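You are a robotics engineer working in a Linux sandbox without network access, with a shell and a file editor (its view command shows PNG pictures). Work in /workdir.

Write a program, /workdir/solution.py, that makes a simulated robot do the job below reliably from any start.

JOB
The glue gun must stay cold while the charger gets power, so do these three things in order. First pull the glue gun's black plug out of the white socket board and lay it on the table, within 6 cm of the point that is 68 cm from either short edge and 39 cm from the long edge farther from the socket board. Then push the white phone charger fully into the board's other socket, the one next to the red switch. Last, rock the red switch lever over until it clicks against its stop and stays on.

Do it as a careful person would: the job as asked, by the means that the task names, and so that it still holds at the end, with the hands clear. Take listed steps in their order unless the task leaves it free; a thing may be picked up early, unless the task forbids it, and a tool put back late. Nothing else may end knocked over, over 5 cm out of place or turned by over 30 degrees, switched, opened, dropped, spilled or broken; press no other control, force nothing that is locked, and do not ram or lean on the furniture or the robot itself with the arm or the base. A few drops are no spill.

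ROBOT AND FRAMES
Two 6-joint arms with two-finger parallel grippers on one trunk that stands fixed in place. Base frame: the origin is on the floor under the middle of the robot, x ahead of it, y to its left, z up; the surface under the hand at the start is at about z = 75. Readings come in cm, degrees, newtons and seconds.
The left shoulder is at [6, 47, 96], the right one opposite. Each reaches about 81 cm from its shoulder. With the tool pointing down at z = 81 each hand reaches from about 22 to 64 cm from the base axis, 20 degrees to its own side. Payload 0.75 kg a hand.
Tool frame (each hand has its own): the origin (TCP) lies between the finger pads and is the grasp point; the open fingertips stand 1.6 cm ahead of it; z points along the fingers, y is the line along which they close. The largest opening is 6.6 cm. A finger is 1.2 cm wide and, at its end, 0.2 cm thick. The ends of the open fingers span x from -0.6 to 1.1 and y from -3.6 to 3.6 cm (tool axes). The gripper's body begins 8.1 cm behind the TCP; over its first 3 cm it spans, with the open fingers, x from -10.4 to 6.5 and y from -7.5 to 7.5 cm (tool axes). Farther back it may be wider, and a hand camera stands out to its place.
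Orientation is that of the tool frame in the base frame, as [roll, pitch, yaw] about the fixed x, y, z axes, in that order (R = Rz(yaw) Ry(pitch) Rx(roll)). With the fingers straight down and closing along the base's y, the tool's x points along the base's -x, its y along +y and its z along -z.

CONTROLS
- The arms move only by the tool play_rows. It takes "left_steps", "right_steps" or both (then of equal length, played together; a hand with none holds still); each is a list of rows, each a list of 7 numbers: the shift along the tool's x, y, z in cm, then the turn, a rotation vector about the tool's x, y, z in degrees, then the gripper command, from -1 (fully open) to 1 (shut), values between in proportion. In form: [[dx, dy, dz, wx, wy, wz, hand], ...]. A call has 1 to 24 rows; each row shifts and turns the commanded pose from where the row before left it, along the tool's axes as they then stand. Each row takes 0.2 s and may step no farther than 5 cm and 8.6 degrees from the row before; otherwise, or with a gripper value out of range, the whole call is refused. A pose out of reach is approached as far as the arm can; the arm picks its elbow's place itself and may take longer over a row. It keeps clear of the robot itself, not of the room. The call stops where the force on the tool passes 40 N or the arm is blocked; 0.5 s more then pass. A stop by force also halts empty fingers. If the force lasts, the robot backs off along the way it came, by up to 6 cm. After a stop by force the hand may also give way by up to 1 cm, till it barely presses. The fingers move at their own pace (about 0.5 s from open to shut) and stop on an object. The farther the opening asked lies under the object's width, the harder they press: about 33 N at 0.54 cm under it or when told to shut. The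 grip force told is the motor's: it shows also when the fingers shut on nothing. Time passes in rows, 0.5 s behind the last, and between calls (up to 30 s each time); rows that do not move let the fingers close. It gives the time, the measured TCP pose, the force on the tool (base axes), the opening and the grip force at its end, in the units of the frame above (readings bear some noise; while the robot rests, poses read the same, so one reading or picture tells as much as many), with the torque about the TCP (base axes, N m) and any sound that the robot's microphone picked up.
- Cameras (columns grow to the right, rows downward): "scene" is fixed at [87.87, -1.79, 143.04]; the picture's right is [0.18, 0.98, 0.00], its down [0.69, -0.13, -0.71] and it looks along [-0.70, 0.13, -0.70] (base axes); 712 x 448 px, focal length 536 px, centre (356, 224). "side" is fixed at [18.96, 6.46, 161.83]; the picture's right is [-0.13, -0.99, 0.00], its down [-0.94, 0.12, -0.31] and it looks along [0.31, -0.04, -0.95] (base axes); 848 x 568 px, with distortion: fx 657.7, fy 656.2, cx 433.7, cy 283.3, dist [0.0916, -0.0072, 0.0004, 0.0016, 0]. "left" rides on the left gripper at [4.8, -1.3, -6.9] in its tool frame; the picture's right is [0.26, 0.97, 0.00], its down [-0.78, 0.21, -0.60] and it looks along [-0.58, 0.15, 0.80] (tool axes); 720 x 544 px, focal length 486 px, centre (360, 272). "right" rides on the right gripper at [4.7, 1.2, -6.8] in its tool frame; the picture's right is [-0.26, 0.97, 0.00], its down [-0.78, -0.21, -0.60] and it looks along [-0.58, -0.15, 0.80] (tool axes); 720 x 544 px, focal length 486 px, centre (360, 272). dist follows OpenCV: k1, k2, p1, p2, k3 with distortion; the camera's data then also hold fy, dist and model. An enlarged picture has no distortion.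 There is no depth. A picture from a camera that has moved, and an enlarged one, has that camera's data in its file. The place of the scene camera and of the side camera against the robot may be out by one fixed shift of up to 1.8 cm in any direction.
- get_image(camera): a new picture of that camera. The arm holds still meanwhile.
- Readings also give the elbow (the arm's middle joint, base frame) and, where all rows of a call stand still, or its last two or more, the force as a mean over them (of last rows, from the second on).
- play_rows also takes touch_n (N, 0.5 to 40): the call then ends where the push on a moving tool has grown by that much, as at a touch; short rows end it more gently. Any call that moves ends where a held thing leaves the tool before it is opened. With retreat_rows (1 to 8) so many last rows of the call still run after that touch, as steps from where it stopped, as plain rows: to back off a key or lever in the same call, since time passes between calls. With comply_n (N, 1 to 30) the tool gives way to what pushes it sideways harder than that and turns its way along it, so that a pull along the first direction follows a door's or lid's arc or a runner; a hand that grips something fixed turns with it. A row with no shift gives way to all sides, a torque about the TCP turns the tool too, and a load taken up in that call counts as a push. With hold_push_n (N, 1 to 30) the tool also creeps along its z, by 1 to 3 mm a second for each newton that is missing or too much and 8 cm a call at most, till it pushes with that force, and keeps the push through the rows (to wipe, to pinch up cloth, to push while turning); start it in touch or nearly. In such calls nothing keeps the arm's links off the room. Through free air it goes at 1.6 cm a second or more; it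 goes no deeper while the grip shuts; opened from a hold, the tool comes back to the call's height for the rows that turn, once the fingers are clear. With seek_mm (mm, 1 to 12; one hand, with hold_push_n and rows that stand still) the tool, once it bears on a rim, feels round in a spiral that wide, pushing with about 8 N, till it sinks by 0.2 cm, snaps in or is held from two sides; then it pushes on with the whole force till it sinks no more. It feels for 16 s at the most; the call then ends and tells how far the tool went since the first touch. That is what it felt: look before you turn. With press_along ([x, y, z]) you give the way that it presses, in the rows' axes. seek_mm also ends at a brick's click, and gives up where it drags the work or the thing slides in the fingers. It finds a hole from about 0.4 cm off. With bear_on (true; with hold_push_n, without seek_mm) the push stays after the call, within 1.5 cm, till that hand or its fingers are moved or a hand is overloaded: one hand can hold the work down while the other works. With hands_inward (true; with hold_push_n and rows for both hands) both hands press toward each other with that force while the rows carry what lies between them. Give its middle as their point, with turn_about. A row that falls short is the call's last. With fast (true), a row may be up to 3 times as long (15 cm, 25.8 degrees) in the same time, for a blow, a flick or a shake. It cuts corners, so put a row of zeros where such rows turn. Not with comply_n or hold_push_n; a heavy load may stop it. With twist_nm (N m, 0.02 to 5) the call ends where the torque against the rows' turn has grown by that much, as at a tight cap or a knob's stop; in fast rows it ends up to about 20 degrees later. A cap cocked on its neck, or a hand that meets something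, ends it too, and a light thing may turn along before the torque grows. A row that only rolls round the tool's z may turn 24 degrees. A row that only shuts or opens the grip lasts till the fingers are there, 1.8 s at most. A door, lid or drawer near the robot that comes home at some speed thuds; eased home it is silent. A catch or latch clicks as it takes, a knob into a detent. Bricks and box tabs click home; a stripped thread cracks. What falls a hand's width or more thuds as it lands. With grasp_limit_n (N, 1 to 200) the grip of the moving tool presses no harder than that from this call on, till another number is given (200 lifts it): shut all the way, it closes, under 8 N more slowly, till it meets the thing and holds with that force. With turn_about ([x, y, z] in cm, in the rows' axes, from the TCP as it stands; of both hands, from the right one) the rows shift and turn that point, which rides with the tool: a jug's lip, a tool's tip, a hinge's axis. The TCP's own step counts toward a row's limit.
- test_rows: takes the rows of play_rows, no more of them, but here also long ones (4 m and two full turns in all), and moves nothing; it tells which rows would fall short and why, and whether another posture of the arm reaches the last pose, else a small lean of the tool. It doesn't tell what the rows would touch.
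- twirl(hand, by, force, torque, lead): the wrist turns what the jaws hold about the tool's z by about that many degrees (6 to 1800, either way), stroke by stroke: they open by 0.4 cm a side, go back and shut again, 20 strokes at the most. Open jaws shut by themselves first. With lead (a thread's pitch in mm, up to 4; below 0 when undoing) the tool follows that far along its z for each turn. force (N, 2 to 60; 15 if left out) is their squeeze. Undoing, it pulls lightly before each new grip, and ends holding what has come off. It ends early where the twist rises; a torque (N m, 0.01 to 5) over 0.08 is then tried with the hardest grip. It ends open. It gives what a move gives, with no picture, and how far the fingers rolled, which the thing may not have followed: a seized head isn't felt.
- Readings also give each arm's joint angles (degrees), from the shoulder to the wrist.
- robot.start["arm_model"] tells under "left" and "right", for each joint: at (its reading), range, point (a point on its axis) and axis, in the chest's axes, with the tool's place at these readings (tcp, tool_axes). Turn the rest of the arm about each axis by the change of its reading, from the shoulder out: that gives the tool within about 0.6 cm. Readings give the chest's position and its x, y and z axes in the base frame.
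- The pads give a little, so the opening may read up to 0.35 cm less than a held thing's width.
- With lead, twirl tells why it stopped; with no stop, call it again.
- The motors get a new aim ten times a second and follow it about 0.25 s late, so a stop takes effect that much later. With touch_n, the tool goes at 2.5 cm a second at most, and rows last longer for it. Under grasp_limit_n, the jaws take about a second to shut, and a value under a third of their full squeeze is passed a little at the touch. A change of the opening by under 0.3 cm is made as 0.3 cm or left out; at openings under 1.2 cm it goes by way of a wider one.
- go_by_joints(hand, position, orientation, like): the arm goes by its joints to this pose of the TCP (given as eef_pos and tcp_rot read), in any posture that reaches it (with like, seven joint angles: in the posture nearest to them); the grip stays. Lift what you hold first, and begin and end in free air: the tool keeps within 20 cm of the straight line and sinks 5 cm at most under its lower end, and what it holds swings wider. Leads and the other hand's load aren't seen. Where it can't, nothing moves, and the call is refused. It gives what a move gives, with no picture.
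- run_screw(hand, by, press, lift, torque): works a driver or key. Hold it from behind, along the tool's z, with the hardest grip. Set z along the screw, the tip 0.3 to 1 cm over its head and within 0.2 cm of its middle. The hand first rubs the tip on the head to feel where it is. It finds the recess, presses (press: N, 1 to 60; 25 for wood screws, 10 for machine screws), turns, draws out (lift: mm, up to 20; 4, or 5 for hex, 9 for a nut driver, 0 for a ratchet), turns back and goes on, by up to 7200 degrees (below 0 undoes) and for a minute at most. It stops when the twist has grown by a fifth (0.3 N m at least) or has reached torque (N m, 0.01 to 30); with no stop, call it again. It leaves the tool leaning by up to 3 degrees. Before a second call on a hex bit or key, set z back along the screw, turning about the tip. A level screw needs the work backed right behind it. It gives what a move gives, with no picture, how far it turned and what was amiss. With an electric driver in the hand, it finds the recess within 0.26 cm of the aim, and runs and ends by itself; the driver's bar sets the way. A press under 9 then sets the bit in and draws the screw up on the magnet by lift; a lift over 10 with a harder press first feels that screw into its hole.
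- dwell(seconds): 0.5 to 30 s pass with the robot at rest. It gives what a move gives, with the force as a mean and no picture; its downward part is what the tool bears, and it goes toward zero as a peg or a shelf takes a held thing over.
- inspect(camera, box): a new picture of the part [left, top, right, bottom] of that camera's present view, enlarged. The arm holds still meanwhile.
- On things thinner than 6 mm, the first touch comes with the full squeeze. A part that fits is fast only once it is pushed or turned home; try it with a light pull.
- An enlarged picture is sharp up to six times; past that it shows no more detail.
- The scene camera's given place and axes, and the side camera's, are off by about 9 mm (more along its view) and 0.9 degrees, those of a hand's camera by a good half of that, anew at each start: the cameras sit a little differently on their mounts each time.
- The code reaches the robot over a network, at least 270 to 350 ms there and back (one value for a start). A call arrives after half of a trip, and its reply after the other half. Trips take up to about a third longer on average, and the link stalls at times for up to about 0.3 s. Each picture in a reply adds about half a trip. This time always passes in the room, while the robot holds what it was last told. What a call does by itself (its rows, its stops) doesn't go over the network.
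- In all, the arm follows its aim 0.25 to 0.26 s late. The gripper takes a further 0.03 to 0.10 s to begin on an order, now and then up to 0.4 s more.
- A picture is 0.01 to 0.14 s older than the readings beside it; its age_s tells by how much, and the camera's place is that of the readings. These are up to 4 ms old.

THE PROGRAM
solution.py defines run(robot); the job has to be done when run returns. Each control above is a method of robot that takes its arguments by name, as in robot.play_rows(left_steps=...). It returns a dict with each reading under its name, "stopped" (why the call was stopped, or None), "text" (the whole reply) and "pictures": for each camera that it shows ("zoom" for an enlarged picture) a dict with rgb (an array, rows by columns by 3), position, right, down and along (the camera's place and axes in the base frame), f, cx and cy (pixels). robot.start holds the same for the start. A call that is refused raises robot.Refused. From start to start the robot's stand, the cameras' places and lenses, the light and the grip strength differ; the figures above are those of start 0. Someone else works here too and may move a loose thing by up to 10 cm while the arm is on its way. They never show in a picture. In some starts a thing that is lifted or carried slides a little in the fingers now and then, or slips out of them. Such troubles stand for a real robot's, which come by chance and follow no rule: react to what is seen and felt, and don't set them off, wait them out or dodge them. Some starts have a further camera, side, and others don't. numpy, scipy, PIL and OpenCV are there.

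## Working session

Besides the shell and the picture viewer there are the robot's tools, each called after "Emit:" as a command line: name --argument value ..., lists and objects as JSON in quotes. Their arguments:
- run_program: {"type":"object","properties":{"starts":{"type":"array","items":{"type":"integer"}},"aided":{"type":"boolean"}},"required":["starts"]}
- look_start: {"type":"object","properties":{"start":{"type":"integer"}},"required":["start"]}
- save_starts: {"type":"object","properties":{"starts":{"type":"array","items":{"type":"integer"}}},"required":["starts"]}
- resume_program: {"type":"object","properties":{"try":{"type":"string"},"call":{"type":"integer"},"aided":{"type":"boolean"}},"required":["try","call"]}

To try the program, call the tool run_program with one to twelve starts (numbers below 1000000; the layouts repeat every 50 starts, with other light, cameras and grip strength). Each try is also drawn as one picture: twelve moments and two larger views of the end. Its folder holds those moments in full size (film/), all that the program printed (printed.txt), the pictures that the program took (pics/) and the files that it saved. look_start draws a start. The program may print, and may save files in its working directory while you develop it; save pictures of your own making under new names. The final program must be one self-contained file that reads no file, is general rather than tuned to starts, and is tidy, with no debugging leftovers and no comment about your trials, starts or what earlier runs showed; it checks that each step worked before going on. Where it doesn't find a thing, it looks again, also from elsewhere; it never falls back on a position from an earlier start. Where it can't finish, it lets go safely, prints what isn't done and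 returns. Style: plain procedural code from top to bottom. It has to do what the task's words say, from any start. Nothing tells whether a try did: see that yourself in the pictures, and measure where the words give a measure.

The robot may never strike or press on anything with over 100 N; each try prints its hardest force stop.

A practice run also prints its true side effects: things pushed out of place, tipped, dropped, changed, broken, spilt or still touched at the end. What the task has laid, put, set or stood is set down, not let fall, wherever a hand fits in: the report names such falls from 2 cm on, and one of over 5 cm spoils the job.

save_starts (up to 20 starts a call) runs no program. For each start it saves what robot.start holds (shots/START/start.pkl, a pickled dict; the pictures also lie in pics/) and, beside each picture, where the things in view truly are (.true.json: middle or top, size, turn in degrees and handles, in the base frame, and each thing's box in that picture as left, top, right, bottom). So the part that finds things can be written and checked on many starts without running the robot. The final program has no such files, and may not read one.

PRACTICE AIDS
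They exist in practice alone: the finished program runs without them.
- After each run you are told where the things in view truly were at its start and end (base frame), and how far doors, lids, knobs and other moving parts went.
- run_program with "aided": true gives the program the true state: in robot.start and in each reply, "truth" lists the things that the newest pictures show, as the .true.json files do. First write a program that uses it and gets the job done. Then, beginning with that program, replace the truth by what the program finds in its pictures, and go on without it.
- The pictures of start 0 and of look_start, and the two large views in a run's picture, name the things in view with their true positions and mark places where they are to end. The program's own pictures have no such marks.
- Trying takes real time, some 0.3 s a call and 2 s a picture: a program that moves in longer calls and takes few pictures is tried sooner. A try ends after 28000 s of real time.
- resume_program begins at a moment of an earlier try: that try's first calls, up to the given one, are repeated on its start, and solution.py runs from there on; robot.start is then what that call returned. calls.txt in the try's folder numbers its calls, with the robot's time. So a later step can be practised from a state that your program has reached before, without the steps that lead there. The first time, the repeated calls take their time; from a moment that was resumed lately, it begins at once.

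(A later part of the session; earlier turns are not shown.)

```bash
cd /workdir && ls && cat build.sh && wc -l *.py && cat job.py
```

```text
base.py
build.sh
dev.py
devtools.py
finding.py
idk.py
idk2.py
idk3.py
job.py
kin.py
mont.py
motion.py
pics
runs
shapes.py
shots
sm.py
solution.py
start0
t1.py
t2.py
t3.py
t4.py
t5.py
t6.py
tab.py
things.py
util.py
vision.py
#!/bin/bash
# build.sh dev|final [job file]
cd /workdir
if [ "$1" = final ]; then cat head.py motion.py vision.py things.py finding.py job.py | grep -v '#DEV' > solution.py
else cat motion.py vision.py things.py finding.py devtools.py job.py $2 > solution.py; fi
python3 -m pyflakes solution.py 2>/dev/null; python3 -c "import ast;ast.parse(open('solution.py').read())"; wc -l solution.py
    56 base.py
    66 dev.py
    43 devtools.py
   143 finding.py
    12 idk.py
    11 idk2.py
    13 idk3.py
   291 job.py
    24 kin.py
    11 mont.py
   194 motion.py
    29 shapes.py
    18 sm.py
   910 solution.py
     8 t1.py
    14 t2.py
    22 t3.py
    17 t4.py
    14 t5.py
     8 t6.py
     9 tab.py
    43 things.py
    28 util.py
   196 vision.py
  2180 total

# ---------------------------------------------------------------- the glue gun's plug

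PLUG_GRIP = frame([-0.5, 0, 1.9], pointing(35))          # the tool in the plug's frame


def park(arm, board):
    side = 1 if arm["side"] == "left" else -1
    travel(arm, frame(place(board, [-12, 22 * side - 4, 22]), pointing(20)), 3)


def let_go(arm):
    """Open gently and draw the fingers back."""
    set_grip(arm, min(arm["width"] + 0.6, 6.6))
    set_grip(arm, 6.6)
    move(arm, shifted(true_pose(arm) @ frame([0, 0, -3]), 4 * UP), 2)


def pull_plug(right, board):
    """Grip the plug in its socket and work it out. Gives the tool's pose in the plug's frame."""
    socket = board @ GUN_SOCKET
    view_from(right, socket @ frame([-8, 2, 5]) @ PLUG_GRIP, board, BOARD_AT_FIRST)
    for back, within in (([-3, 0, 3], 0.3), ([0, 0, 0], 0.15), ([0, 0, 0], 0.15)):
        move(right, socket @ frame(back) @ PLUG_GRIP, within, 1.5)
        take_bearings(right, look(right), board, BOARD_AT_FIRST, FINE)
        if miss_of(right, socket @ PLUG_GRIP)[0] < 0.25:
            break
    set_grip(right, 0)
    say(right, 'grip', socket @ PLUG_GRIP)  #DEV
    grip = true_pose(right)
    for force, axis in [(force, axis) for force in (18, 22, 26, 29, 32) for axis in ([0, 0, 3], [3, 0, 0], [0, 3, 0])]:
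        risen = true_pose(right)[2, 3] - grip[2, 3]
        print('  pull', force, round(risen, 2), right['force'])  #DEV
        if risen > PIN_LENGTH + 0.4 or not holds(right):
            break
        work_along(right, shifted(grip, risen * UP), force, axis)
    else:
        relax(right)
        let_go(right)
    return np.linalg.inv(socket) @ grip


def lift_plug(right, board, plug):
    """Pick up the plug where it stands loose. Gives the tool's pose in the plug's frame."""
    heading = (heading_of(board[:3, :3].T @ plug[:3, 0]) + 45) % 90 - 45
    upright = frame(place(plug, PLUG_MIDDLE) - PLUG_MIDDLE, board[:3, :3] @ turn([0, 0, heading]))
    view_from(right, upright @ frame([-10, 0, 7]) @ PLUG_GRIP, board, BOARD_EMPTY)
    move(right, upright @ PLUG_GRIP, 0.3, 1.5, via=[upright @ frame([-1, 0, 4]) @ PLUG_GRIP])
    set_grip(right, 0)
    grip = np.linalg.inv(upright) @ true_pose(right)
    move(right, shifted(true_pose(right), 3.5 * UP), 1, 1.5)
    return grip


def lay_plug(right, board, spot, grip):
    """Stand the plug on the table. Its stiff cord pushes back, so it goes on the spot's side that faces the board."""
    down = board @ frame([max(spot[0] - 4, BOARD_HALF_WIDTH + 3.4), spot[1], spot[2] + PIN_LENGTH]) @ grip
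    for height, within, pace in ((4.2, 0.8, 1.5), (0.8, 0.4, 1)):
        move(right, shifted(down, height * UP), within, pace)
        if not holds(right):
            return
    command(right, [pressing(right, shifted(down, -0.2 * UP), -6 * UP)], 0.5)
    say(right, 'down', down); look(right); print(tr('glue gun plug'), tr('small motor'))  #DEV


def find_plug(right, board):
    """The plug's pose, from one viewpoint after another."""
    attitudes = [board[:3, :3] @ turn([0, 0, heading]) for heading in range(-45, 45, 10)]
    for viewpoint in ([-3, -10, 15], [-2, -18, 18], [-2, -2, 18], [-10, -10, 22]):
        view = view_from(right, board @ frame(viewpoint, pointing(8)), board, BOARD_EMPTY)
        for pose, match, _ in search(view, PLUG, attitudes, TABLE_HEIGHT + 2.8, [0.6, 0.6, 1, 10, 10, 6], place(board, [4, -10, 0])):
            dev_fit('plug', view, PLUG, board, pose, match); print(round(shade_of(view, PLUG, pose), 2), tr('glue gun plug'), tr('small motor'), tr('round speaker shell'))  #DEV
            if match > 0.5 and shade_of(view, PLUG, pose) < -0.6:
                return pose
    raise GiveUp("the glue gun's plug was not found")


def plug_is_laid(board, spot, plug):
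    x, y, z = place(np.linalg.inv(board) @ plug, np.zeros(3))
    return x > BOARD_HALF_WIDTH + 1.7 and z < 0 and np.hypot(max(abs(x - spot[0]) - 0.7, 0), y - spot[1]) < 5.8


def unplug_glue_gun(right, board, spot):
    plug = board @ GUN_SOCKET
    for _ in range(6):
        in_socket = np.linalg.norm(place(np.linalg.inv(board @ GUN_SOCKET) @ plug, np.zeros(3)) * [1, 1, 0.4]) < 0.7
        grip = pull_plug(right, board) if in_socket else lift_plug(right, board, plug)
        if holds(right):
            lay_plug(right, board, spot, grip)
        let_go(right)
        plug = find_plug(right, board)
        if plug_is_laid(board, spot, plug):
            return
    raise GiveUp("the glue gun's plug does not lie at its place")


# ---------------------------------------------------------------- the charger

LYING = turn([0, -90, 0]) @ turn([0, 0, 180])            # the charger on its side, pins along x
CHARGER_GRIP = frame([-1.1, 0, 1.95], pointing(58))      # the tool in the charger's frame


def find_charger(left, board):
    """The pose of the charger where it lies, from one viewpoint after another."""
    attitudes = [turn([0, 0, heading]) @ LYING for heading in range(0, 360, 10)]
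    for viewpoint in ([3, 10, 16], [6, 2, 20], [6, 16, 20], [-4, 8, 22], [0, -4, 22]):
        view = view_from(left, board @ frame(viewpoint, pointing(32, 0, 180)), board, BOARD_EMPTY)
        for pose, match, parts in search(view, CHARGER, attitudes, TABLE_HEIGHT + 2.1, [0.6, 0.4, 0.4, 5, 3, 3], board[:3, 3]):
            dev_fit('charger', view, CHARGER, board @ frame(rotation=LYING), pose, match); print(parts, round(shade_of(view, CHARGER, pose), 2), tr('phone charger'))  #DEV
            if match > 0.62 and shade_of(view, CHARGER, pose) > -0.6:
                return pose
    raise GiveUp("the charger was not found")


def take_charger(left, charger):
    """Grip the lying charger, looking again on the way in. Gives its pose in the tool's frame, or None."""
    for back, within in ((6, 0.4), (0, 0.25), (0, 0.25)):
        move(left, charger @ CHARGER_GRIP @ frame([0, 0, -back]), within, 1.5)
        view = look(left)
        seen, match, _ = fit(view, CHARGER, charger, [0.5, 0.5, 0.5, 2, 1, 1])
        dev_fit('charger', view, CHARGER, charger, seen, match)  #DEV
        if match < 0.55:
            return None
        charger = seen
        if miss_of(left, charger @ CHARGER_GRIP)[0] < 0.35:
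            break
    set_grip(left, 0)
    held = np.linalg.inv(true_pose(left)) @ charger
    move(left, shifted(true_pose(left), 5 * UP), 1, 1.5)
    say(left, 'lifted')  #DEV
    return look_at_held(left, held)[0] if holds(left) else None


def look_at_held(left, held):
    """The charger's pose in the tool's frame as the camera shows it now, and the view with the charger masked."""
    view = look(left)
    whole = dict(view, free=np.ones_like(view["free"]))
    guess = true_pose(left) @ held
    pose, match, _ = fit(whole, CHARGER, guess, [0.2, 0.1, 0.2, 2, 3, 2], 1500)
    if match < 0.62:
        pose, match, _ = max((pose, match, None), fit(whole, CHARGER, guess, [0.7, 0.15, 0.7, 4, 12, 3], 12000), key=lambda found: found[1])
    dev_fit('held', view, CHARGER, guess, pose, match)  #DEV
    view["free"] &= 1 - cover(view, CHARGER, pose, 3)
    return np.linalg.inv(true_pose(left)) @ pose, view


def carry_charger(left, board, held, bearings):
    """Turn the pins down. The way leads up and out beyond the board, which lays the cable clear of socket and switch."""
    above = [board @ frame(point) @ np.linalg.inv(held) for point in ([12, 9, 19], [12, 8, 6], [3, 0, 4])]
    travel(left, above[0], 3)
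    left.update(bearings)
    for pose in above[1:]:
        if holds(left):
            move(left, pose, 1.5)


def start_pins(left, board, held):
    """Bring the pins over the holes by eye and push them in a little. Gives the charger's pose in the tool's frame, or None."""
    hover = frame([0, 0, PIN_LENGTH + 0.5])
    for _ in range(4):
        move(left, board @ frame([-3.5, 0, PIN_LENGTH + 1]) @ np.linalg.inv(held), 0.4, 1)
        for doubt in ([0.8, 0.8, 0.6, 2, 2, 2], FINE, FINE, FINE, FINE):
            if not holds(left):
                return None
            held, view = look_at_held(left, held)
            take_bearings(left, view, board, BOARD_EMPTY, doubt)
            miss = np.linalg.inv(board @ hover) @ true_pose(left) @ held
            print('charger at', six(board, true_pose(left) @ held), tr('phone charger'))  #DEV
            if np.hypot(*place(miss, [0, 0, -PIN_LENGTH])[:2]) < 0.18 and np.linalg.norm(turn_vector(miss[:3, :3])) < 2.5:
                break
            move(left, board @ hover @ np.linalg.inv(held), 0.15, 1)
        for height, force in ((PIN_LENGTH, 3), (1.5, 8), (1.0, 14)):
            command(left, [pressing(left, board @ frame([0, 0, height]) @ np.linalg.inv(held), -force * UP)], 0.3)
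        print('started', six(board, true_pose(left) @ held))  #DEV
        if gap_of(left, board, held) < PIN_LENGTH - 0.35:
            return held
        move(left, board @ frame([0, 0, PIN_LENGTH + 1]) @ np.linalg.inv(held), 0.5, 1)
    raise GiveUp("the charger's pins do not find the holes")


def gap_of(left, board, held):
    return (true_pose(left) @ held)[2, 3] - board[2, 3]


def push_home(left, board, held):
    """Push harder and harder until the charger snaps in. True if it was heard to."""
    left["heard"] = ""
    for force, axis in [(force, axis) for force in (20, 24, 28, 32) for axis in ([0, 0, 1.5], [0, 1.5, 0])]:
        home = "snap" in left["heard"]
        work_along(left, board @ np.linalg.inv(held), -force, [0, 0, 0] if home else axis)
        print('  push', force, six(board, true_pose(left) @ held), left['force'])  #DEV
        if home or not holds(left):
            break
    relax(left)
    return "snap" in left["heard"]


def charger_gap(left, board):
    """How far the charger's body stands off the socket's face, or None if it is not in the socket."""
    for viewpoint in ([-7, 2, 8], [-8, 5, 10], [-8, -2, 10]):
        view = view_from(left, board @ frame(viewpoint, pointing(35)), board, BOARD_CHARGING)
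        pose, match, _ = fit(view, CHARGER[-1:], board @ frame([0, 0, 0.3]), [0.03, 0.03, 0.6, 1, 1, 1], 500)
        dev_fit('gap', view, CHARGER[-1:], board, pose, match); print(tr('phone charger'))  #DEV
        if match > 0.5:
            return pose[2, 3] - board[2, 3]
    return None


def plug_in_charger(left, board):
    view_from(left, board @ frame([-9, 0, 3.5]) @ CHARGER_GRIP, board, BOARD_EMPTY)
    bearings = {"twist": left["twist"], "offset": left["offset"]}
    gap = None
    for _ in range(7):
        if gap is None:
            held = take_charger(left, find_charger(left, board))
            if held is not None:
                carry_charger(left, board, held, bearings)
                held = start_pins(left, board, held) if holds(left) else None
        else:
            left.update(bearings)
            grip = board @ frame([0, 0, gap + 0.4]) @ CHARGER_GRIP
            move(left, grip, 0.2, 1.5, via=[grip @ frame([0, 0, -6])])
            set_grip(left, 0)
            held = np.linalg.inv(true_pose(left)) @ board @ frame([0, 0, gap])
        if held is None:
            let_go(left)
            continue
        bearings = {"twist": left["twist"], "offset": left["offset"]}
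        snapped = push_home(left, board, held)
        let_go(left)
        gap = charger_gap(left, board)
        if gap is not None and gap < (0.3 if snapped else 0.1):
            return
    raise GiveUp("the charger is not fully in its socket")


# ---------------------------------------------------------------- the switch

FINGERTIP = frame([0.69, 0, 1.6])                        # the lower corner of the shut fingers, in the tool's frame


def rocker_angle(view, board):
    """The rocker's angle in this view: about -12 degrees when it is off, 12 when it is on."""
    pivot = board @ frame(ROCKER_PIVOT)
    shape = moved(rocker(0), frame(-ROCKER_PIVOT))
    pose, match, _ = fit(view, shape, pivot, [0.06, 0.06, 0.06, 0.3, 12, 0.3], 300)
    dev_fit('rocker', view, shape, pivot, pose, match); print(T.get('socket board switch', {}).get('now'))  #DEV
    return turn_vector(pivot[:3, :3].T @ pose[:3, :3])[1] if match > 0.5 else np.nan


def switch_on(left, board):
    """Press the rocker's raised end down with the shut fingertips."""
    def tip_at(x, z):
        return board @ frame(ROCKER_PIVOT + [x, 0, z], pointing(30)) @ np.linalg.inv(FINGERTIP)

    set_grip(left, 0)
    for strongest in (14, 22, 28, 32, 32):
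        view_from(left, tip_at(-1, 8), board, BOARD_CHARGING)
        for height, within in ((3, 0.3), (1.4, 0.15), (1.4, 0.15)):
            move(left, tip_at(0.8, height), within, 1.5)
            take_bearings(left, look(left), board, BOARD_CHARGING, FINE)
            if miss_of(left, tip_at(0.8, 1.4))[0] < 0.25:
                break
        say(left, 'over', tip_at(0.8, 1.4))  #DEV
        left["heard"] = ""
        for force in range(4, strongest + 1, 4):
            command(left, [pressing(left, tip_at(0.8, 0.4), -force * UP)], 0.4)
            say(left, force, tip_at(0.8, 0.4))  #DEV
            if "click" in left["heard"]:
                break
        move(left, tip_at(0.8, 3), 1, 1)
        if rocker_angle(view_from(left, tip_at(4, 9), board, BOARD_CHARGING), board) > 6:
            return
    raise GiveUp("the switch does not stay on")


def run(robot):
    robot = Spy(robot)  #DEV
    left, right = new_arm(robot, "left"), new_arm(robot, "right")
    for arm in (left, right):
        calibrate_camera(arm)
    board = find_board(robot, left, right)
    spot = find_spot(robot, left, board)
    print(board[:3, 3], spot)  #DEV
    park(left, board)
    unplug_glue_gun(right, board, spot)
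    park(right, board)
    plug_in_charger(left, board)
    switch_on(left, board)
    park(left, board)
    shot(robot, 'end', around=place(board, [3, 0, 0]))  #DEV
```

```bash
cd /workdir && cat motion.py && cat things.py
```

```text
import cv2
import numpy as np
from scipy.spatial.transform import Rotation

# ---------------------------------------------------------------- the arms

JOINTS = [0, 1, 3, 4, 5, 6]                              # the readings' third joint is a dummy
STIFFNESS = np.array([4.0, 2.7, 4.5, 0.9, 1.3, 0.24])    # N m per degree of each joint's servo
USUAL_LEAD = np.array([[-0.15, -1.9, -0.45, -0.3, -0.25, -0.05],     # degrees by which each joint trails its aim
                       [0.2, 0.5, 0.35, 0.1, 0.25, 0.25]])           # going down, and going up
LEAD_RANGE = np.array([0.6, 2.0, 1.0, 0.8, 0.8, 0.8])
UP = np.array([0.0, 0.0, 1.0])


class GiveUp(Exception):
    """A step could not be done; the message says which."""


def turn(vector):
    """The rotation matrix of a rotation vector in degrees."""
    return cv2.Rodrigues(np.radians(np.asarray(vector, float)))[0]


def turn_vector(matrix):
    return Rotation.from_matrix(matrix).as_rotvec(degrees=True)


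def frame(position=(0, 0, 0), rotation=np.eye(3)):
    pose = np.eye(4)
    pose[:3, :3], pose[:3, 3] = rotation, position
    return pose


def place(pose, points):
    return np.asarray(points, float) @ pose[:3, :3].T + pose[:3, 3]


def shifted(pose, by):
    return frame(by) @ pose


def pointing(lean, heading=0.0, spin=0.0):
    """Tool axes: fingers down, leant forward, swung about the vertical, spun about themselves."""
    return turn([0, 0, heading]) @ turn([0, -lean, 0]) @ np.diag([-1.0, 1.0, -1.0]) @ turn([0, 0, spin])


def forward(arm, angles):
    """The tool's pose at these joint angles, and its Jacobian in cm and radians per radian."""
    model, pose, axes, points = arm["model"], np.eye(4), [], []
    for joint, angle in zip(JOINTS, angles):
        axis, point = np.array(model["axis"][joint]), np.array(model["point"][joint])
        axis = axis / np.linalg.norm(axis)
        axes.append(pose[:3, :3] @ axis)
        points.append(place(pose, point))
        rotation = turn(axis * (angle - model["at"][joint]))
        pose = pose @ frame(point - rotation @ point, rotation)
    pose = pose @ frame(model["tcp"], Rotation.from_matrix(np.array(model["tool_axes"]).T).as_matrix())
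    jacobian = np.vstack([np.cross(axes, pose[:3, 3] - np.array(points)).T, np.array(axes).T])
    return shifted(pose, arm["chest"]), jacobian


def inverse(arm, pose):
    """The joint angles, near the present ones, that put the tool at this pose."""
    angles = arm["angles"].copy()
    weight = np.array([1, 1, 1, 20, 20, 20.0])
    for _ in range(40):
        now, jacobian = forward(arm, angles)
        miss = weight * np.r_[pose[:3, 3] - now[:3, 3], np.radians(turn_vector(pose[:3, :3] @ now[:3, :3].T))]
        if np.linalg.norm(miss) < 1e-3:
            break
        jacobian = weight[:, None] * jacobian
        step = np.degrees(np.linalg.solve(jacobian.T @ jacobian + 0.5 * np.eye(6), jacobian.T @ miss))
        angles += step / max(1.0, np.abs(step).max() / 15)
    return angles


def new_arm(robot, side):
    arm = {"robot": robot, "side": side, "model": robot.start["arm_model"][side],
           "chest": np.array(robot.start["chest position"]), "grip": -1.0,
           "twist": np.eye(3), "offset": np.zeros(3), "heard": "",
           "lead": USUAL_LEAD.copy()}
    take_readings(arm, robot.start)
    arm["aim"] = arm["read"]
    return arm


def take_readings(arm, reply):
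    side = arm["side"]
    rotation = Rotation.from_euler("xyz", reply[side + "_tcp_rot"], degrees=True).as_matrix()
    arm.update(read=frame(reply[side + "_eef_pos"], rotation), angles=np.array(reply[side + "_joint angles"])[JOINTS],
               width=reply[side + "_width"], stopped=reply["stopped"])
    arm["force"] = np.array(reply[side + "_contact_force"])  #DEV
    arm["heard"] += " ".join(line for line in reply["text"].splitlines() if line.startswith("heard"))


def true_pose(arm):
    """Where the tool is: the reading, corrected by what its camera last showed."""
    return frame(arm["read"][:3, 3] + arm["offset"], arm["twist"] @ arm["read"][:3, :3])


def as_read(arm, pose):
    return frame(pose[:3, 3] - arm["offset"], arm["twist"].T @ pose[:3, :3])


def command(arm, aims, pace=3.0, rest=0, **options):
    """Lead the commanded pose through these poses on straight lines; False if the arm was stopped."""
    rows, before = [], arm["aim"]
    for aim in aims:
        shift, rotation = aim[:3, 3] - before[:3, 3], turn_vector(before[:3, :3].T @ aim[:3, :3])
        count = int(max(1, np.ceil(np.linalg.norm(shift) / pace), np.ceil(np.linalg.norm(rotation) / min(8, 4 * pace))))
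        for k in range(count):
            axes = before[:3, :3] @ turn(rotation * k / count)
            rows.append([*(axes.T @ shift / count), *(rotation / count), arm["grip"]])
        before = aim
    rows += [[0, 0, 0, 0, 0, 0, arm["grip"]]] * rest
    arm["aim"] = before
    for first in range(0, len(rows), 24):
        steps = [[float(value) for value in row] for row in rows[first:first + 24]]
        take_readings(arm, arm["robot"].play_rows(**{arm["side"] + "_steps": steps}, **options))
        if arm["stopped"]:
            arm["aim"] = arm["read"]
            return False
    return True


def nudge(arm, pose, pace=3.0, via=()):
    """One move to a pose. Each joint is aimed past its goal by the lead that its friction asks for."""
    goal = inverse(arm, as_read(arm, pose))
    start = inverse(arm, arm["read"])
    way = goal - (inverse(arm, as_read(arm, via[-1])) if via else start)
    lead = np.where(way > 0, arm["lead"][1], arm["lead"][0])
    lead = np.where(np.abs(way) < 0.07, arm["lead"].mean(axis=0), lead)
    if not command(arm, [as_read(arm, point) for point in via] + [forward(arm, goal + lead)[0]], pace):
        return False
    short = goal - inverse(arm, arm["read"])
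    if np.abs(short).max() < 2.5:
        for joint in np.flatnonzero(np.abs(way) >= 0.07):
            arm["lead"][int(way[joint] > 0), joint] += np.clip(short[joint], -0.6, 0.6) * (0.7 if joint == 1 else 0.4)
        arm["lead"] = np.clip(arm["lead"], USUAL_LEAD - LEAD_RANGE, USUAL_LEAD + LEAD_RANGE)
    return True


def miss_of(arm, pose):
    now = true_pose(arm)
    return np.linalg.norm(pose[:3, 3] - now[:3, 3]), np.linalg.norm(turn_vector(pose[:3, :3] @ now[:3, :3].T))


def move(arm, pose, within=1.5, pace=3.0, via=()):
    """Move to a pose and correct until the tool is within so many cm of it; False if it was stopped."""
    for attempt in range(6):
        if not nudge(arm, pose, pace, () if attempt else via):
            return False
        distance, angle = miss_of(arm, pose)
        if distance < within and angle < 0.5 + 4 * within:
            break
    return True


def pressing(arm, pose, force):
    """The aim under which the soft joints make the tool, at this pose, exert this force and no torque."""
    angles = inverse(arm, as_read(arm, pose))
    torques = forward(arm, angles)[1][:3].T @ np.asarray(force, float) / 100
    return forward(arm, angles + torques / STIFFNESS + arm["lead"].mean(axis=0))[0]


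def set_grip(arm, opening, **options):
    arm["grip"] = float(np.clip(1 - opening / 3.3, -1, 1))
    command(arm, [], rest=3, **options)


def work_along(arm, pose, force, axis):
    """At this pose, push up (or down, below zero) with this force while rocking a little about one axis."""
    rocked = [frame(pose[:3, 3], turn(way * np.asarray(axis, float)) @ pose[:3, :3]) for way in (0, 1, -1, 0)]
    command(arm, [pressing(arm, each, force * UP) for each in rocked], 0.8)


def relax(arm):
    """Take the load off the soft joints, so that the tool stays put when the fingers open."""
    command(arm, [pressing(arm, true_pose(arm), np.zeros(3))], 1.0)


def holds(arm):
    return arm["grip"] == 1 and 3.3 < arm["width"] < 5


def travel(arm, pose, within=1.5):
    """Go to a pose by way of free air. A half turn of the hand goes round by the side on which the wrist has room."""
    here = true_pose(arm)
    level = max(here[2, 3], pose[2, 3], 90)
    via = [shifted(here, UP * (level - here[2, 3]))]
    if miss_of(arm, pose)[1] > 110:
        via.append(frame([*(here[:2, 3] + pose[:2, 3]) / 2, level], pointing(40, 0, 90)))
    via.append(shifted(pose, UP * (level - pose[2, 3])))
    return move(arm, pose, within, via=via)

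# ---------------------------------------------------------------- the things (cm)
# The board's frame lies on the free socket's face: y points to the switch, z up. The frame of the plug or
# the charger lies between the roots of its pins, so that it matches its socket's frame once it is home.

TABLE_HEIGHT = 75.0
FACE_HEIGHT = 3.1                                        # of the sockets' faces over the table
BOARD_HALF_WIDTH = 4.8
PIN_LENGTH = 1.9
GUN_SOCKET = frame([0, -10, 0])
ROCKER_PIVOT = np.array([0, 10.8, -0.6])
PLUG_MIDDLE, CHARGER_MIDDLE = np.array([0, 0, 1.0]), np.array([0, 0, 2.0])


def moved(shape, pose):
    return [dict(piece, points=place(pose, piece["points"])) for piece in shape]


def rocker(angle):
    body = part(block((-1.2, 1.2), (-0.74, 0.74), [-0.32, 0.43], 0.15), RED, 4, solid=True)
    return moved([body], frame(ROCKER_PIVOT, turn([0, angle, 0])))


def fingers(opening):
    finger = np.vstack([block((-0.3, 0.69), (0, 0.17), [1.6]), block((-2.42, 1.96), (0.57, 2.7), [-4.5])])
    return [part((finger + [0, opening / 2, 0]) * [1, side, 1], DARK, 8) for side in (1, -1)]


def pin(y):
    tip = np.vstack([round_block(0, y, [-1.8], 0.213), round_block(0, y, [-PIN_LENGTH], 0.13)])
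    return [part(tip, EDGE, 2), part(block((-0.05, 0.05), sorted((y, 1.32 * y)), [0, -1.76]), EDGE, 3),
            part(round_block(0, y, [0, -1.8], 0.213), EDGE, 3, solid=True)]


FACE = [part(block((-4.175, 4.175), (-4.175, 4.175), [-0.15], 0.3), EDGE, 3, solid=True), part(round_block(0, 0, [0], 2.495), LINE, 4)]
HOLES = [part(round_block(0, y, [0], 0.25), DARK, 1.5) for y in (-0.95, 0.95)]
BASE = [part(block((-BOARD_HALF_WIDTH, BOARD_HALF_WIDTH), (-16, 14), [-1], 0.3), EDGE, 4)] + FACE + moved(FACE, GUN_SOCKET)
PLUG = [part(block((-2.19, 2.07), (-2.03, 2.03), [0, 2], 0.8), DARK, 4, solid=True)]
CHARGER = pin(-0.95) + pin(0.95) + [part(np.vstack([block((-2.11, 2.11), (-2, 2), [0, 3.81], 0.78),
                                                    block((-1.94, 1.94), (-1.83, 1.83), [3.98], 0.61)]), EDGE, 10, solid=True)]
BOARD_AT_FIRST = BASE + HOLES + rocker(-12) + moved(PLUG, GUN_SOCKET)
BOARD_EMPTY = BASE + HOLES + moved(HOLES, GUN_SOCKET) + rocker(-12)
BOARD_CHARGING = BASE + moved(HOLES, GUN_SOCKET) + rocker(-12) + CHARGER[-1:]
```

```bash
cd /workdir && cat vision.py && cat finding.py && cat devtools.py
```

```text
# ---------------------------------------------------------------- fitting outlines to pictures
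# A shape is a list of convex parts. Each is known by the kind of edge that its outline makes.

EDGE, LINE, DARK, RED = range(4)        # any step, a thin dark line, darker inside, redder inside


def part(points, kind, weight, solid=False):
    return {"points": np.asarray(points, float), "kind": kind, "weight": weight, "solid": solid}


def block(x, y, z, corner=0.0):
    """Points on a box between these limits, with its upright edges rounded."""
    angles = np.radians([quarter * 90 + step for quarter in range(4) for step in range(0, 91, 15)])
    signs = np.repeat([[1, 1], [-1, 1], [-1, -1], [1, -1]], 7, axis=0)
    rim = np.mean([x, y], axis=1) + signs * (np.ptp([x, y], axis=1) / 2 - corner)
    rim = rim + corner * np.c_[np.cos(angles), np.sin(angles)]
    return np.vstack([np.c_[rim, np.full(len(rim), height)] for height in z])


def round_block(x, y, z, radius):
    return block((x - radius, x + radius), (y - radius, y + radius), z, radius)


def new_view(picture):
    """A picture without distortion, as logarithmic colours, with its camera's pose and matrix."""
    matrix = np.array([[picture["f"], 0, picture["cx"] - 0.5], [0, picture.get("fy", picture["f"]), picture["cy"] - 0.5], [0, 0, 1]])
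    rgb = np.asarray(picture["rgb"], np.uint8)
    free = np.ones(rgb.shape[:2], np.uint8)
    if picture.get("dist") is not None:
        rgb, free = (cv2.undistort(image, matrix, np.array(picture["dist"], float)) for image in (rgb, free))
        free = cv2.erode(free, np.ones((7, 7), np.uint8))
    colours = np.log(cv2.GaussianBlur(rgb.astype(np.float32), (0, 0), 0.9) + 25)
    axes = Rotation.from_matrix(np.array([picture["right"], picture["down"], picture["along"]]).T).as_matrix()
    grain = np.median(np.abs(np.gradient(colours, axis=1))[rgb > np.median(rgb) * 0.8])
    return {"colours": colours, "matrix": matrix, "pose": frame(picture["position"], axes),
            "faint": 0.003 + 2 * float(grain), "free": free}


def project(view, poses, points):
    """The pixels of points that are given in a thing's frame, for one pose of it or for many."""
    camera = view["matrix"] @ (np.linalg.inv(view["pose"]) @ poses)[..., :3, :]
    rays = np.swapaxes(camera[..., :3] @ points.T + camera[..., 3:], -1, -2)
    return rays[..., :2] / np.maximum(rays[..., 2:], 0.3)


def on_level(view, pixels, height):
    """Where the rays through these pixels meet a level plane."""
    rays = np.c_[pixels, np.ones(len(pixels))] @ np.linalg.inv(view["matrix"]).T @ view["pose"][:3, :3].T
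    return view["pose"][:3, 3] + rays * (height - view["pose"][2, 3]) / np.minimum(rays[:, 2:], -1e-3)


def lookup(image, pixels, *layers):
    """The image's values at these pixels; zero outside it."""
    columns, rows = np.moveaxis(np.rint(pixels).astype(int), -1, 0)
    height, width = image.shape[-2:]
    inside = (columns >= 0) & (columns < width) & (rows >= 0) & (rows < height)
    return image[(*layers, rows.clip(0, height - 1), columns.clip(0, width - 1))] * inside


def cover(view, shape, pose, margin=0):
    """The mask of the pixels that a shape covers."""
    mask = np.zeros_like(view["free"])
    for piece in shape:
        hull = cv2.convexHull(np.rint(project(view, pose, piece["points"])).astype(np.int32))
        cv2.fillConvexPoly(mask, hull, 1)
        cv2.polylines(mask, [hull], True, 1, 2 * margin + 1)
    return mask


def outline(view, shape, pose, step):
    """Points along the outlines, so many pixels apart, with their tangents, kinds, weights and parts."""
    pixels = [project(view, pose, piece["points"]).astype(np.float32) for piece in shape]
    hulls = [cv2.convexHull(corners, returnPoints=False)[:, 0] for corners in pixels]
    rows = []
    for number, (piece, corners, hull) in enumerate(zip(shape, pixels, hulls)):
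        loop = np.r_[hull, hull[0]]
        lengths = np.r_[0, np.cumsum(np.linalg.norm(np.diff(corners[loop], axis=0), axis=1))]
        count = int(np.clip(lengths[-1] / step, 12, 1200 / step))
        marks = (np.arange(count) + 0.5) * lengths[-1] / count
        points, ahead = (np.stack([np.interp(at, lengths, axis) for axis in piece["points"][loop].T], axis=1)
                         for at in (marks, marks + 0.3))
        shown = np.ones(count, bool)
        for other in range(number + 1, len(shape)):
            if shape[other]["solid"]:
                shown &= np.array([cv2.pointPolygonTest(pixels[other][hulls[other]], spot.tolist(), True) < -1.5
                                   for spot in project(view, pose, points)])
        rows.append(np.c_[points, ahead, np.tile([piece["kind"], piece["weight"] / count, number], (count, 1))][shown])
    rows = np.vstack(rows)
    return rows[:, :3], rows[:, 3:6], rows[:, 6].astype(int), rows[:, 7], rows[:, 8].astype(int)


def outward(view, poses, points, ahead):
    """The pixels of outline points, and the outline's outward normals there."""
    pixels = project(view, poses, points)
    tangents = project(view, poses, ahead) - pixels
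    return pixels, tangents[..., ::-1] * [1, -1] / (np.linalg.norm(tangents, axis=-1, keepdims=True) + 1e-9)


def strengths(view, slope, bend):
    """From the colours' first and second derivatives across an outline: each kind's strength, 1 being just clear."""
    return np.stack([np.sqrt(np.mean(slope ** 2, axis=-1)) / view["faint"], bend.mean(axis=-1) / (0.7 * view["faint"]),
                     slope.mean(axis=-1) / 0.07, (slope[..., 1] - slope[..., 0]) / 0.06]).clip(0)


def edge_maps(view):
    """At half size, for each kind and for 16 directions: how near a clear edge is, beyond what is usual around."""
    if "maps" not in view:
        down, across = np.gradient(view["colours"], axis=(0, 1))
        second = [*np.gradient(down, axis=(0, 1)), np.gradient(across, axis=1)]
        free = cv2.erode(view["free"], np.ones((5, 5), np.uint8))
        raw = []
        for angle in np.arange(16) * np.pi / 8:
            cos, sin = np.float32(np.cos(angle)), np.float32(np.sin(angle))
            raw.append(strengths(view, cos * across + sin * down, sin * sin * second[0] + 2 * sin * cos * second[1] + cos * cos * second[2]))
        strongest = np.max(raw, axis=0)
        maps = []
        for layers in raw:
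            layers = np.clip(layers - 0.7, 0, 1) * (layers > 0.92 * strongest) * free
            near = [cv2.blur(cv2.dilate(cv2.blur(layer, (3, 3)), np.ones((5, 5), np.uint8))[::2, ::2], (3, 3)) for layer in layers]
            maps.append([layer - cv2.blur(layer, (25, 25)) for layer in near])
        view["maps"] = np.array(maps)
    return view["maps"]


def varied(pose, changes):
    """The pose, shifted (cm) and turned (degrees) in its own axes by each of these six-vectors."""
    poses = np.tile(np.eye(4), (len(changes), 1, 1))
    poses[:, :3, :3] = Rotation.from_rotvec(changes[:, 3:], degrees=True).as_matrix()
    poses[:, :3, 3] = changes[:, :3]
    return pose @ poses


def rough_scores(view, shape, poses, like):
    """How well the outline that the shape has at one pose lies on edges when it is put at each of the others."""
    points, ahead, kinds, weights, _ = outline(view, shape, like, 14)
    scores = []
    for first in range(0, len(poses), 2000):
        pixels, normals = outward(view, poses[first:first + 2000], points, ahead)
        directions = np.rint(np.arctan2(normals[..., 1], normals[..., 0]) * 8 / np.pi).astype(int) % 16
        scores.append(lookup(edge_maps(view), pixels / 2, directions, kinds) @ weights)
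    return np.concatenate(scores)


def nearest_edges(view, pixels, normals, kinds, reach):
    """Along each normal: how many pixels away the likeliest edge lies, and how clear it is (0 to 1)."""
    steps = np.arange(-reach - 3, reach + 4)
    spots = pixels[:, None] + steps[:, None] * normals[:, None]
    along = normals[:, None, ::-1] * [1, -1]
    profiles = np.mean([cv2.remap(view["colours"], (spots + side * along).astype(np.float32), None, cv2.INTER_LINEAR,
                                  borderMode=cv2.BORDER_REPLICATE) for side in (-1.5, 0, 1.5)], axis=0)
    each = np.arange(len(pixels))
    strength = strengths(view, np.gradient(profiles, axis=1)[:, 1:-1], np.diff(profiles, 2, axis=1))[kinds, each]
    before, peak, after = strength[:, 1:-3], strength[:, 2:-2], strength[:, 3:-1]
    clear = np.clip(peak - 0.5, 0, 1) * (peak >= before) * (peak > after) * lookup(view["free"], spots[:, 3:-3])
    best = np.argmax(clear * (1 + 0.1 * np.log1p(peak)) * (1 - 0.5 * np.abs(steps[3:-3]) / reach), axis=1)
    between = 0.5 * (after - before) / np.maximum(2 * peak - before - after, 1e-6)
    return steps[3:-3][best] + between[each, best].clip(-0.5, 0.5), clear[each, best]


def refine(view, shape, guess, spread, change, reaches):
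    """Draw the outline onto the edges. Gives the change from the guess and, for each part, the weight in view and matched."""
    probes = np.vstack([np.zeros(6), 0.01 * np.eye(6)])
    for reach in reaches:
        pose = varied(guess, change[None])[0]
        points, ahead, kinds, weights, parts = outline(view, shape, pose, 4)
        pixels, normals = outward(view, pose, points, ahead)
        offsets, clear = nearest_edges(view, pixels, normals, kinds, reach)
        for _ in range(4):
            moved = np.sum((project(view, varied(guess, change + probes), points) - pixels) * normals, axis=-1)
            slopes, misses = (moved[1:] - moved[0]) / 0.01, offsets - moved[0]
            trust = 10 * weights * clear / (1 + (misses / (0.3 * reach)) ** 2) ** 2
            change = change + np.linalg.solve((slopes * trust) @ slopes.T + np.diag(spread ** -2), (slopes * trust) @ misses - change / spread ** 2)
    seen = np.bincount(parts, weights * lookup(view["free"], pixels), len(shape))
    matched = np.bincount(parts, weights * clear * np.exp(-(misses / 1.5) ** 2), len(shape))
    return change, seen, matched


def fit(view, shape, guess, spread, tries=6000, reaches=(8, 6, 4, 3, 3)):
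    """The best pose near a guess whose errors have this spread (cm, degrees), and how much of the outline it matches."""
    spread, random = np.array(spread, float), np.random.default_rng(0)
    changes = np.vstack([np.zeros(6), random.normal(size=(tries, 6)) * spread])
    scores = rough_scores(view, shape, varied(guess, changes), guess)
    fits = []
    for _ in range(5):
        change = changes[np.argmax(scores)]
        scores[np.linalg.norm(changes[:, :3] - change[:3], axis=1) < 0.5 * spread[:3].max()] = -np.inf
        for narrowing in (0.4, 0.2, 0.1):
            near = change + np.vstack([np.zeros(6), random.normal(size=(400, 6)) * narrowing * np.minimum(spread, [1, 1, 1, 6, 6, 6])])
            change = near[np.argmax(rough_scores(view, shape, varied(guess, near), varied(guess, change[None])[0]))]
        fits.append(refine(view, shape, guess, spread, change, reaches))
    for reach in (24, 14, 0):
        change, seen, matched = max(fits, key=lambda found: found[2].sum() - 0.03 * np.sum((found[0] / spread) ** 2))
        if reach:
            fits.append(refine(view, shape, guess, spread, change, (reach, reach, 8, 5, 3, 3)))
    return varied(guess, change[None])[0], matched.sum() / (seen.sum() + 1), matched / (seen + 1e-6)

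# ---------------------------------------------------------------- looking

ROUGH, FINE = [2, 2, 1.5, 3, 3, 3], [0.4, 0.4, 0.4, 1.2, 1.2, 1.2]      # doubt after a long move, and after a short one


def calibrate_camera(arm):
    """Learn from the open fingers in the picture how the hand's camera truly sits on the tool."""
    picture = arm["robot"].start["pictures"][arm["side"]]
    for _ in range(3):
        view = new_view(picture)
        tool, match, _ = fit(view, fingers(arm["width"]), arm["read"], [0.5, 0.5, 0.5, 0.3, 0.3, 0.3], 3000, (40, 25, 15, 8, 4, 3))
        if match > 0.55:
            arm["camera"] = np.linalg.inv(tool) @ view["pose"]
            return
        move(arm, shifted(true_pose(arm), [-3, 0, -3]))
        picture = arm["robot"].get_image(camera=arm["side"])["pictures"][arm["side"]]
    raise GiveUp(f"the {arm['side']} camera does not show its fingers")


def look(arm, picture=None):
    """A view from the hand's camera, placed by the tool's true pose, with the fingers masked."""
    picture = picture or arm["robot"].get_image(camera=arm["side"])["pictures"][arm["side"]]
    view = new_view(picture)
    view["pose"] = true_pose(arm) @ arm["camera"]
    view["free"] &= 1 - cover(view, fingers(arm["width"]), true_pose(arm), 5)
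    dev_look(arm, picture, view)  #DEV
    return view


def take_bearings(arm, view, board, shape, doubt):
    """Correct the tool's and the view's pose by where the board shows; False if it does not show clearly."""
    seen, match, _ = fit(view, shape, board, doubt)
    dev_fit('board', view, shape, board, seen, match)  #DEV
    if match < 0.45:
        return False
    correction = board @ np.linalg.inv(seen)
    tool, view["pose"] = correction @ true_pose(arm), correction @ view["pose"]
    arm["twist"], arm["offset"] = tool[:3, :3] @ arm["read"][:3, :3].T, tool[:3, 3] - arm["read"][:3, 3]
    return True


def view_from(arm, pose, board, shape):
    """Go to a viewpoint and take bearings there, or else from a little aside; gives the view."""
    for aside in ([0, 0, 0], [-2, -3, 1], [-2, 3, 2], [-5, 0, 4]):
        travel(arm, shifted(pose, aside))
        view = look(arm)
        if take_bearings(arm, view, board, shape, ROUGH):
            return view
    raise GiveUp(f"the {arm['side']} hand cannot make out the socket board")


def board_in(view):
    """The board's pose in this view, or None: each red patch is tried as its switch, at every heading."""
    red = (view["colours"][..., 0] - view["colours"][..., 1] > 0.45) & (view["free"] > 0)
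    _, _, sizes, middles = cv2.connectedComponentsWithStats(red.astype(np.uint8))
    spots = on_level(view, middles[sizes[:, 4] > 15], TABLE_HEIGHT + FACE_HEIGHT + ROCKER_PIVOT[2])
    poses = np.array([frame(spot, turn([0, 0, heading])) @ frame(-ROCKER_PIVOT) for spot in spots for heading in range(0, 360, 3)])
    if not len(poses):
        return None
    guess = poses[np.argmax(rough_scores(view, BOARD_AT_FIRST, poses, poses[0]))]
    pose, match, parts = fit(view, BOARD_AT_FIRST, guess, [0.5, 0.5, 1, 2, 2, 2], 1500)
    return pose if match > 0.55 and parts[-2] > 0.3 else None


def heading_of(direction):
    return np.degrees(np.arctan2(direction[1], direction[0]))


def find_board(robot, left, right):
    """The board's pose, set level on the table. All later moves are made relative to it."""
    views = [new_view(robot.start["pictures"][camera]) for camera in ("scene", "side") if camera in robot.start["pictures"]]
    for arm, y in ((None, 0), (left, 22), (right, -8), (left, 8), (right, -24)):
        if arm:
            move(arm, frame([34, y, 108], pointing(0)))
            views = [look(arm)]
            move(arm, frame([30, 30 if arm is left else -30, 108], pointing(0)))
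            views.append(new_view(robot.get_image(camera="scene")["pictures"]["scene"]))
        for view in views:
            pose = board_in(view)
            if pose is not None:
                spot = on_level(view, project(view, pose, np.zeros((1, 3))), TABLE_HEIGHT + FACE_HEIGHT)[0]
                return frame(spot, turn([0, 0, heading_of(pose[:3, 0])]))
    raise GiveUp("the socket board was not found")


def table_edge(view, board, heading):
    """How far the table reaches from the free socket in this direction of the board's frame, and how many cm of that edge show."""
    out, along = np.meshgrid(np.arange(8, 100, 0.25), np.arange(-70, 70, 1.0))
    points = np.c_[out.ravel(), along.ravel(), np.full(out.size, -FACE_HEIGHT)]
    blue = view["colours"][..., 2]
    white, best = np.percentile(blue, 80), (0, 0)
    for slant in np.arange(-3, 3.1, 0.5):
        pixels = project(view, board @ frame(rotation=turn([0, 0, heading + slant])), points)
        shade, shown = (lookup(image, pixels).reshape(out.shape) for image in (blue, view["free"]))
        inside, outside, beyond = shade[:, :-16], shade[:, 4:-12], shade[:, 16:]
        drops = (inside > white - 0.45) & (inside - np.maximum(outside, beyond) > 0.3) & (shown[:, :-16] & shown[:, 16:] > 0)
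        lengths = np.convolve(drops.sum(axis=0), np.ones(3) / 3, "same")
        best = max(best, (lengths.max(), out[0, 2 + np.argmax(lengths)]))
    return best[::-1]


def find_spot(robot, left, board):
    """The plug's place on the table, in the board's frame: 39 cm from the far edge and 68 cm from the short ones."""
    xs, ys = [], []
    views = [look(left, robot.start["pictures"]["left"])] if np.allclose(left["read"][:3, 3], robot.start["left_eef_pos"]) else []
    views += [new_view(robot.start["pictures"][camera]) for camera in ("scene", "side") if camera in robot.start["pictures"]]
    for viewpoint in (None, ([-14, 10, 32], 15), ([-12, 16, 28], 30), ([-16, 4, 34], 0)):
        if viewpoint:
            move(left, board @ frame(viewpoint[0], pointing(0, viewpoint[1])))
            views = [look(left)]
        for view in views:
            seen, match, _ = fit(view, BOARD_AT_FIRST, board, ROUGH)
            for heading, found, sign, inset in ((0, xs, 1, 39), (90, ys, 1, 68), (-90, ys, -1, 68)):
                reach, length = table_edge(view, seen, heading)
                if match > 0.55 and length > 14 and reach > inset / 2:
                    found += [sign * (reach - inset)] * int(length)
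        if xs and ys:
            return np.array([np.median(xs), np.median(ys), -FACE_HEIGHT])
    raise GiveUp("the table's edges were not found")


def search(view, shape, attitudes, height, spread, near):
    """Fits of a shape that lies anywhere in the view, at about this height and within 30 cm of a point; the best first."""
    rows, columns = view["free"].shape
    pixels = np.mgrid[10:columns - 10:9, 10:rows - 10:9].reshape(2, -1).T
    spots = on_level(view, pixels[lookup(view["free"], pixels) > 0], height)
    spots = spots[np.linalg.norm(spots - near, axis=1) < 30]
    guesses = []
    for attitude in attitudes if len(spots) else ():
        poses = np.tile(frame(rotation=attitude), (len(spots), 1, 1))
        poses[:, :3, 3] = spots
        scores = rough_scores(view, shape, poses, frame(np.median(spots, axis=0), attitude))
        guesses.append((scores.max(), poses[np.argmax(scores)]))
    guesses.sort(key=lambda guess: -guess[0])
    return sorted((fit(view, shape, pose, spread, 600) for _, pose in guesses[:6]), key=lambda found: -found[1])


def shade_of(view, shape, pose):
    """How bright the inside of a shape is against the table, as a logarithm."""
    light = view["colours"].mean(axis=2)
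    inside = light[cover(view, shape, pose) & view["free"] > 0]
    return np.median(inside) - np.percentile(light, 75) if inside.size else np.nan

import pickle
T={};SN=[]
np.set_printoptions(precision=2,suppress=True,linewidth=170)
def upd(r):
    t=r.get('truth') or []
    if isinstance(t,dict): t=t['things']
    for x in t: T[x['name']]=x
def tr(n): return [T[n].get(k) for k in('centre','yaw','tilt')] if n in T else None
def six(a,b):
    d=np.linalg.inv(a)@b;return np.r_[d[:3,3],turn_vector(d[:3,:3])]
class Spy:
    def __init__(s,r): s.r=r;s.start=r.start;s.Refused=r.Refused;s.n=0;upd(r.start)
    def __getattr__(s,k):
        def f(**kw):
            x=getattr(s.r,k)(**kw);upd(x);s.n+=1;s.clock=x.get('clock')
            h=[l for l in x['text'].split('\n') if 'heard' in l]
            if x['stopped'] or h: print('   call',s.n,k,x['stopped'] and x['stopped'][:110],h)
            return x
        return f
def say(arm,w='',ref=None):
    t=true_pose(arm);print(arm['robot'].n,w,t[:3,3] if ref is None else six(ref,t),'F',arm['force'],arm['width'])
def dev_look(arm,picture,view):
    view['n']=arm['robot'].n
    pickle.dump(dict(pic=picture,pose=view['pose'],tool=true_pose(arm),read=arm['read'],angles=arm['angles'],width=arm['width'],T=dict(T),cam=arm['side']),open('v_%03d.pkl'%view['n'],'wb'))
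def dev_fit(tag,view,shape,guess,seen,match):
    print('  ',view.get('n'),tag,six(guess,seen),round(match,2))
    if 'im' not in view: view['im']=np.clip(np.exp(view['colours'])-25,0,255).astype(np.uint8).copy()
    for u in project(view,seen,outline(view,shape,seen,6)[0]):
        if abs(u).max()<5000: cv2.circle(view['im'],(int(round(u[0])),int(round(u[1]))),1,(0,255,0) if tag=='board' else (255,0,255),-1)
    cv2.imwrite('f_%03d.jpg'%view.get('n',0),view['im'][...,::-1])
def shot(robot,tag,cam='scene',around=None,size=22):
    if cam not in robot.start['pictures']: return
    if around is None: p=robot.get_image(camera=cam)['pictures'][cam]
    else:
        v=new_view(robot.start['pictures'][cam]);u=project(v,np.eye(4),np.array([around]))[0]
        h,w=v['free'].shape;r=size*v['matrix'][0,0]/np.linalg.norm(v['pose'][:3,3]-around)
        p=robot.inspect(camera=cam,box=[int(max(0,u[0]-r)),int(max(0,u[1]-r*h/w)),int(min(w,u[0]+r)),int(min(h,u[1]+r*h/w))])['pictures']['zoom']
    cv2.imwrite('x_%03d_%s.jpg'%(robot.n,tag),np.asarray(p['rgb'])[...,::-1])

_log=open('log.txt','w')
import builtins
def print(*a): builtins.print(*a,file=_log,flush=True)
```

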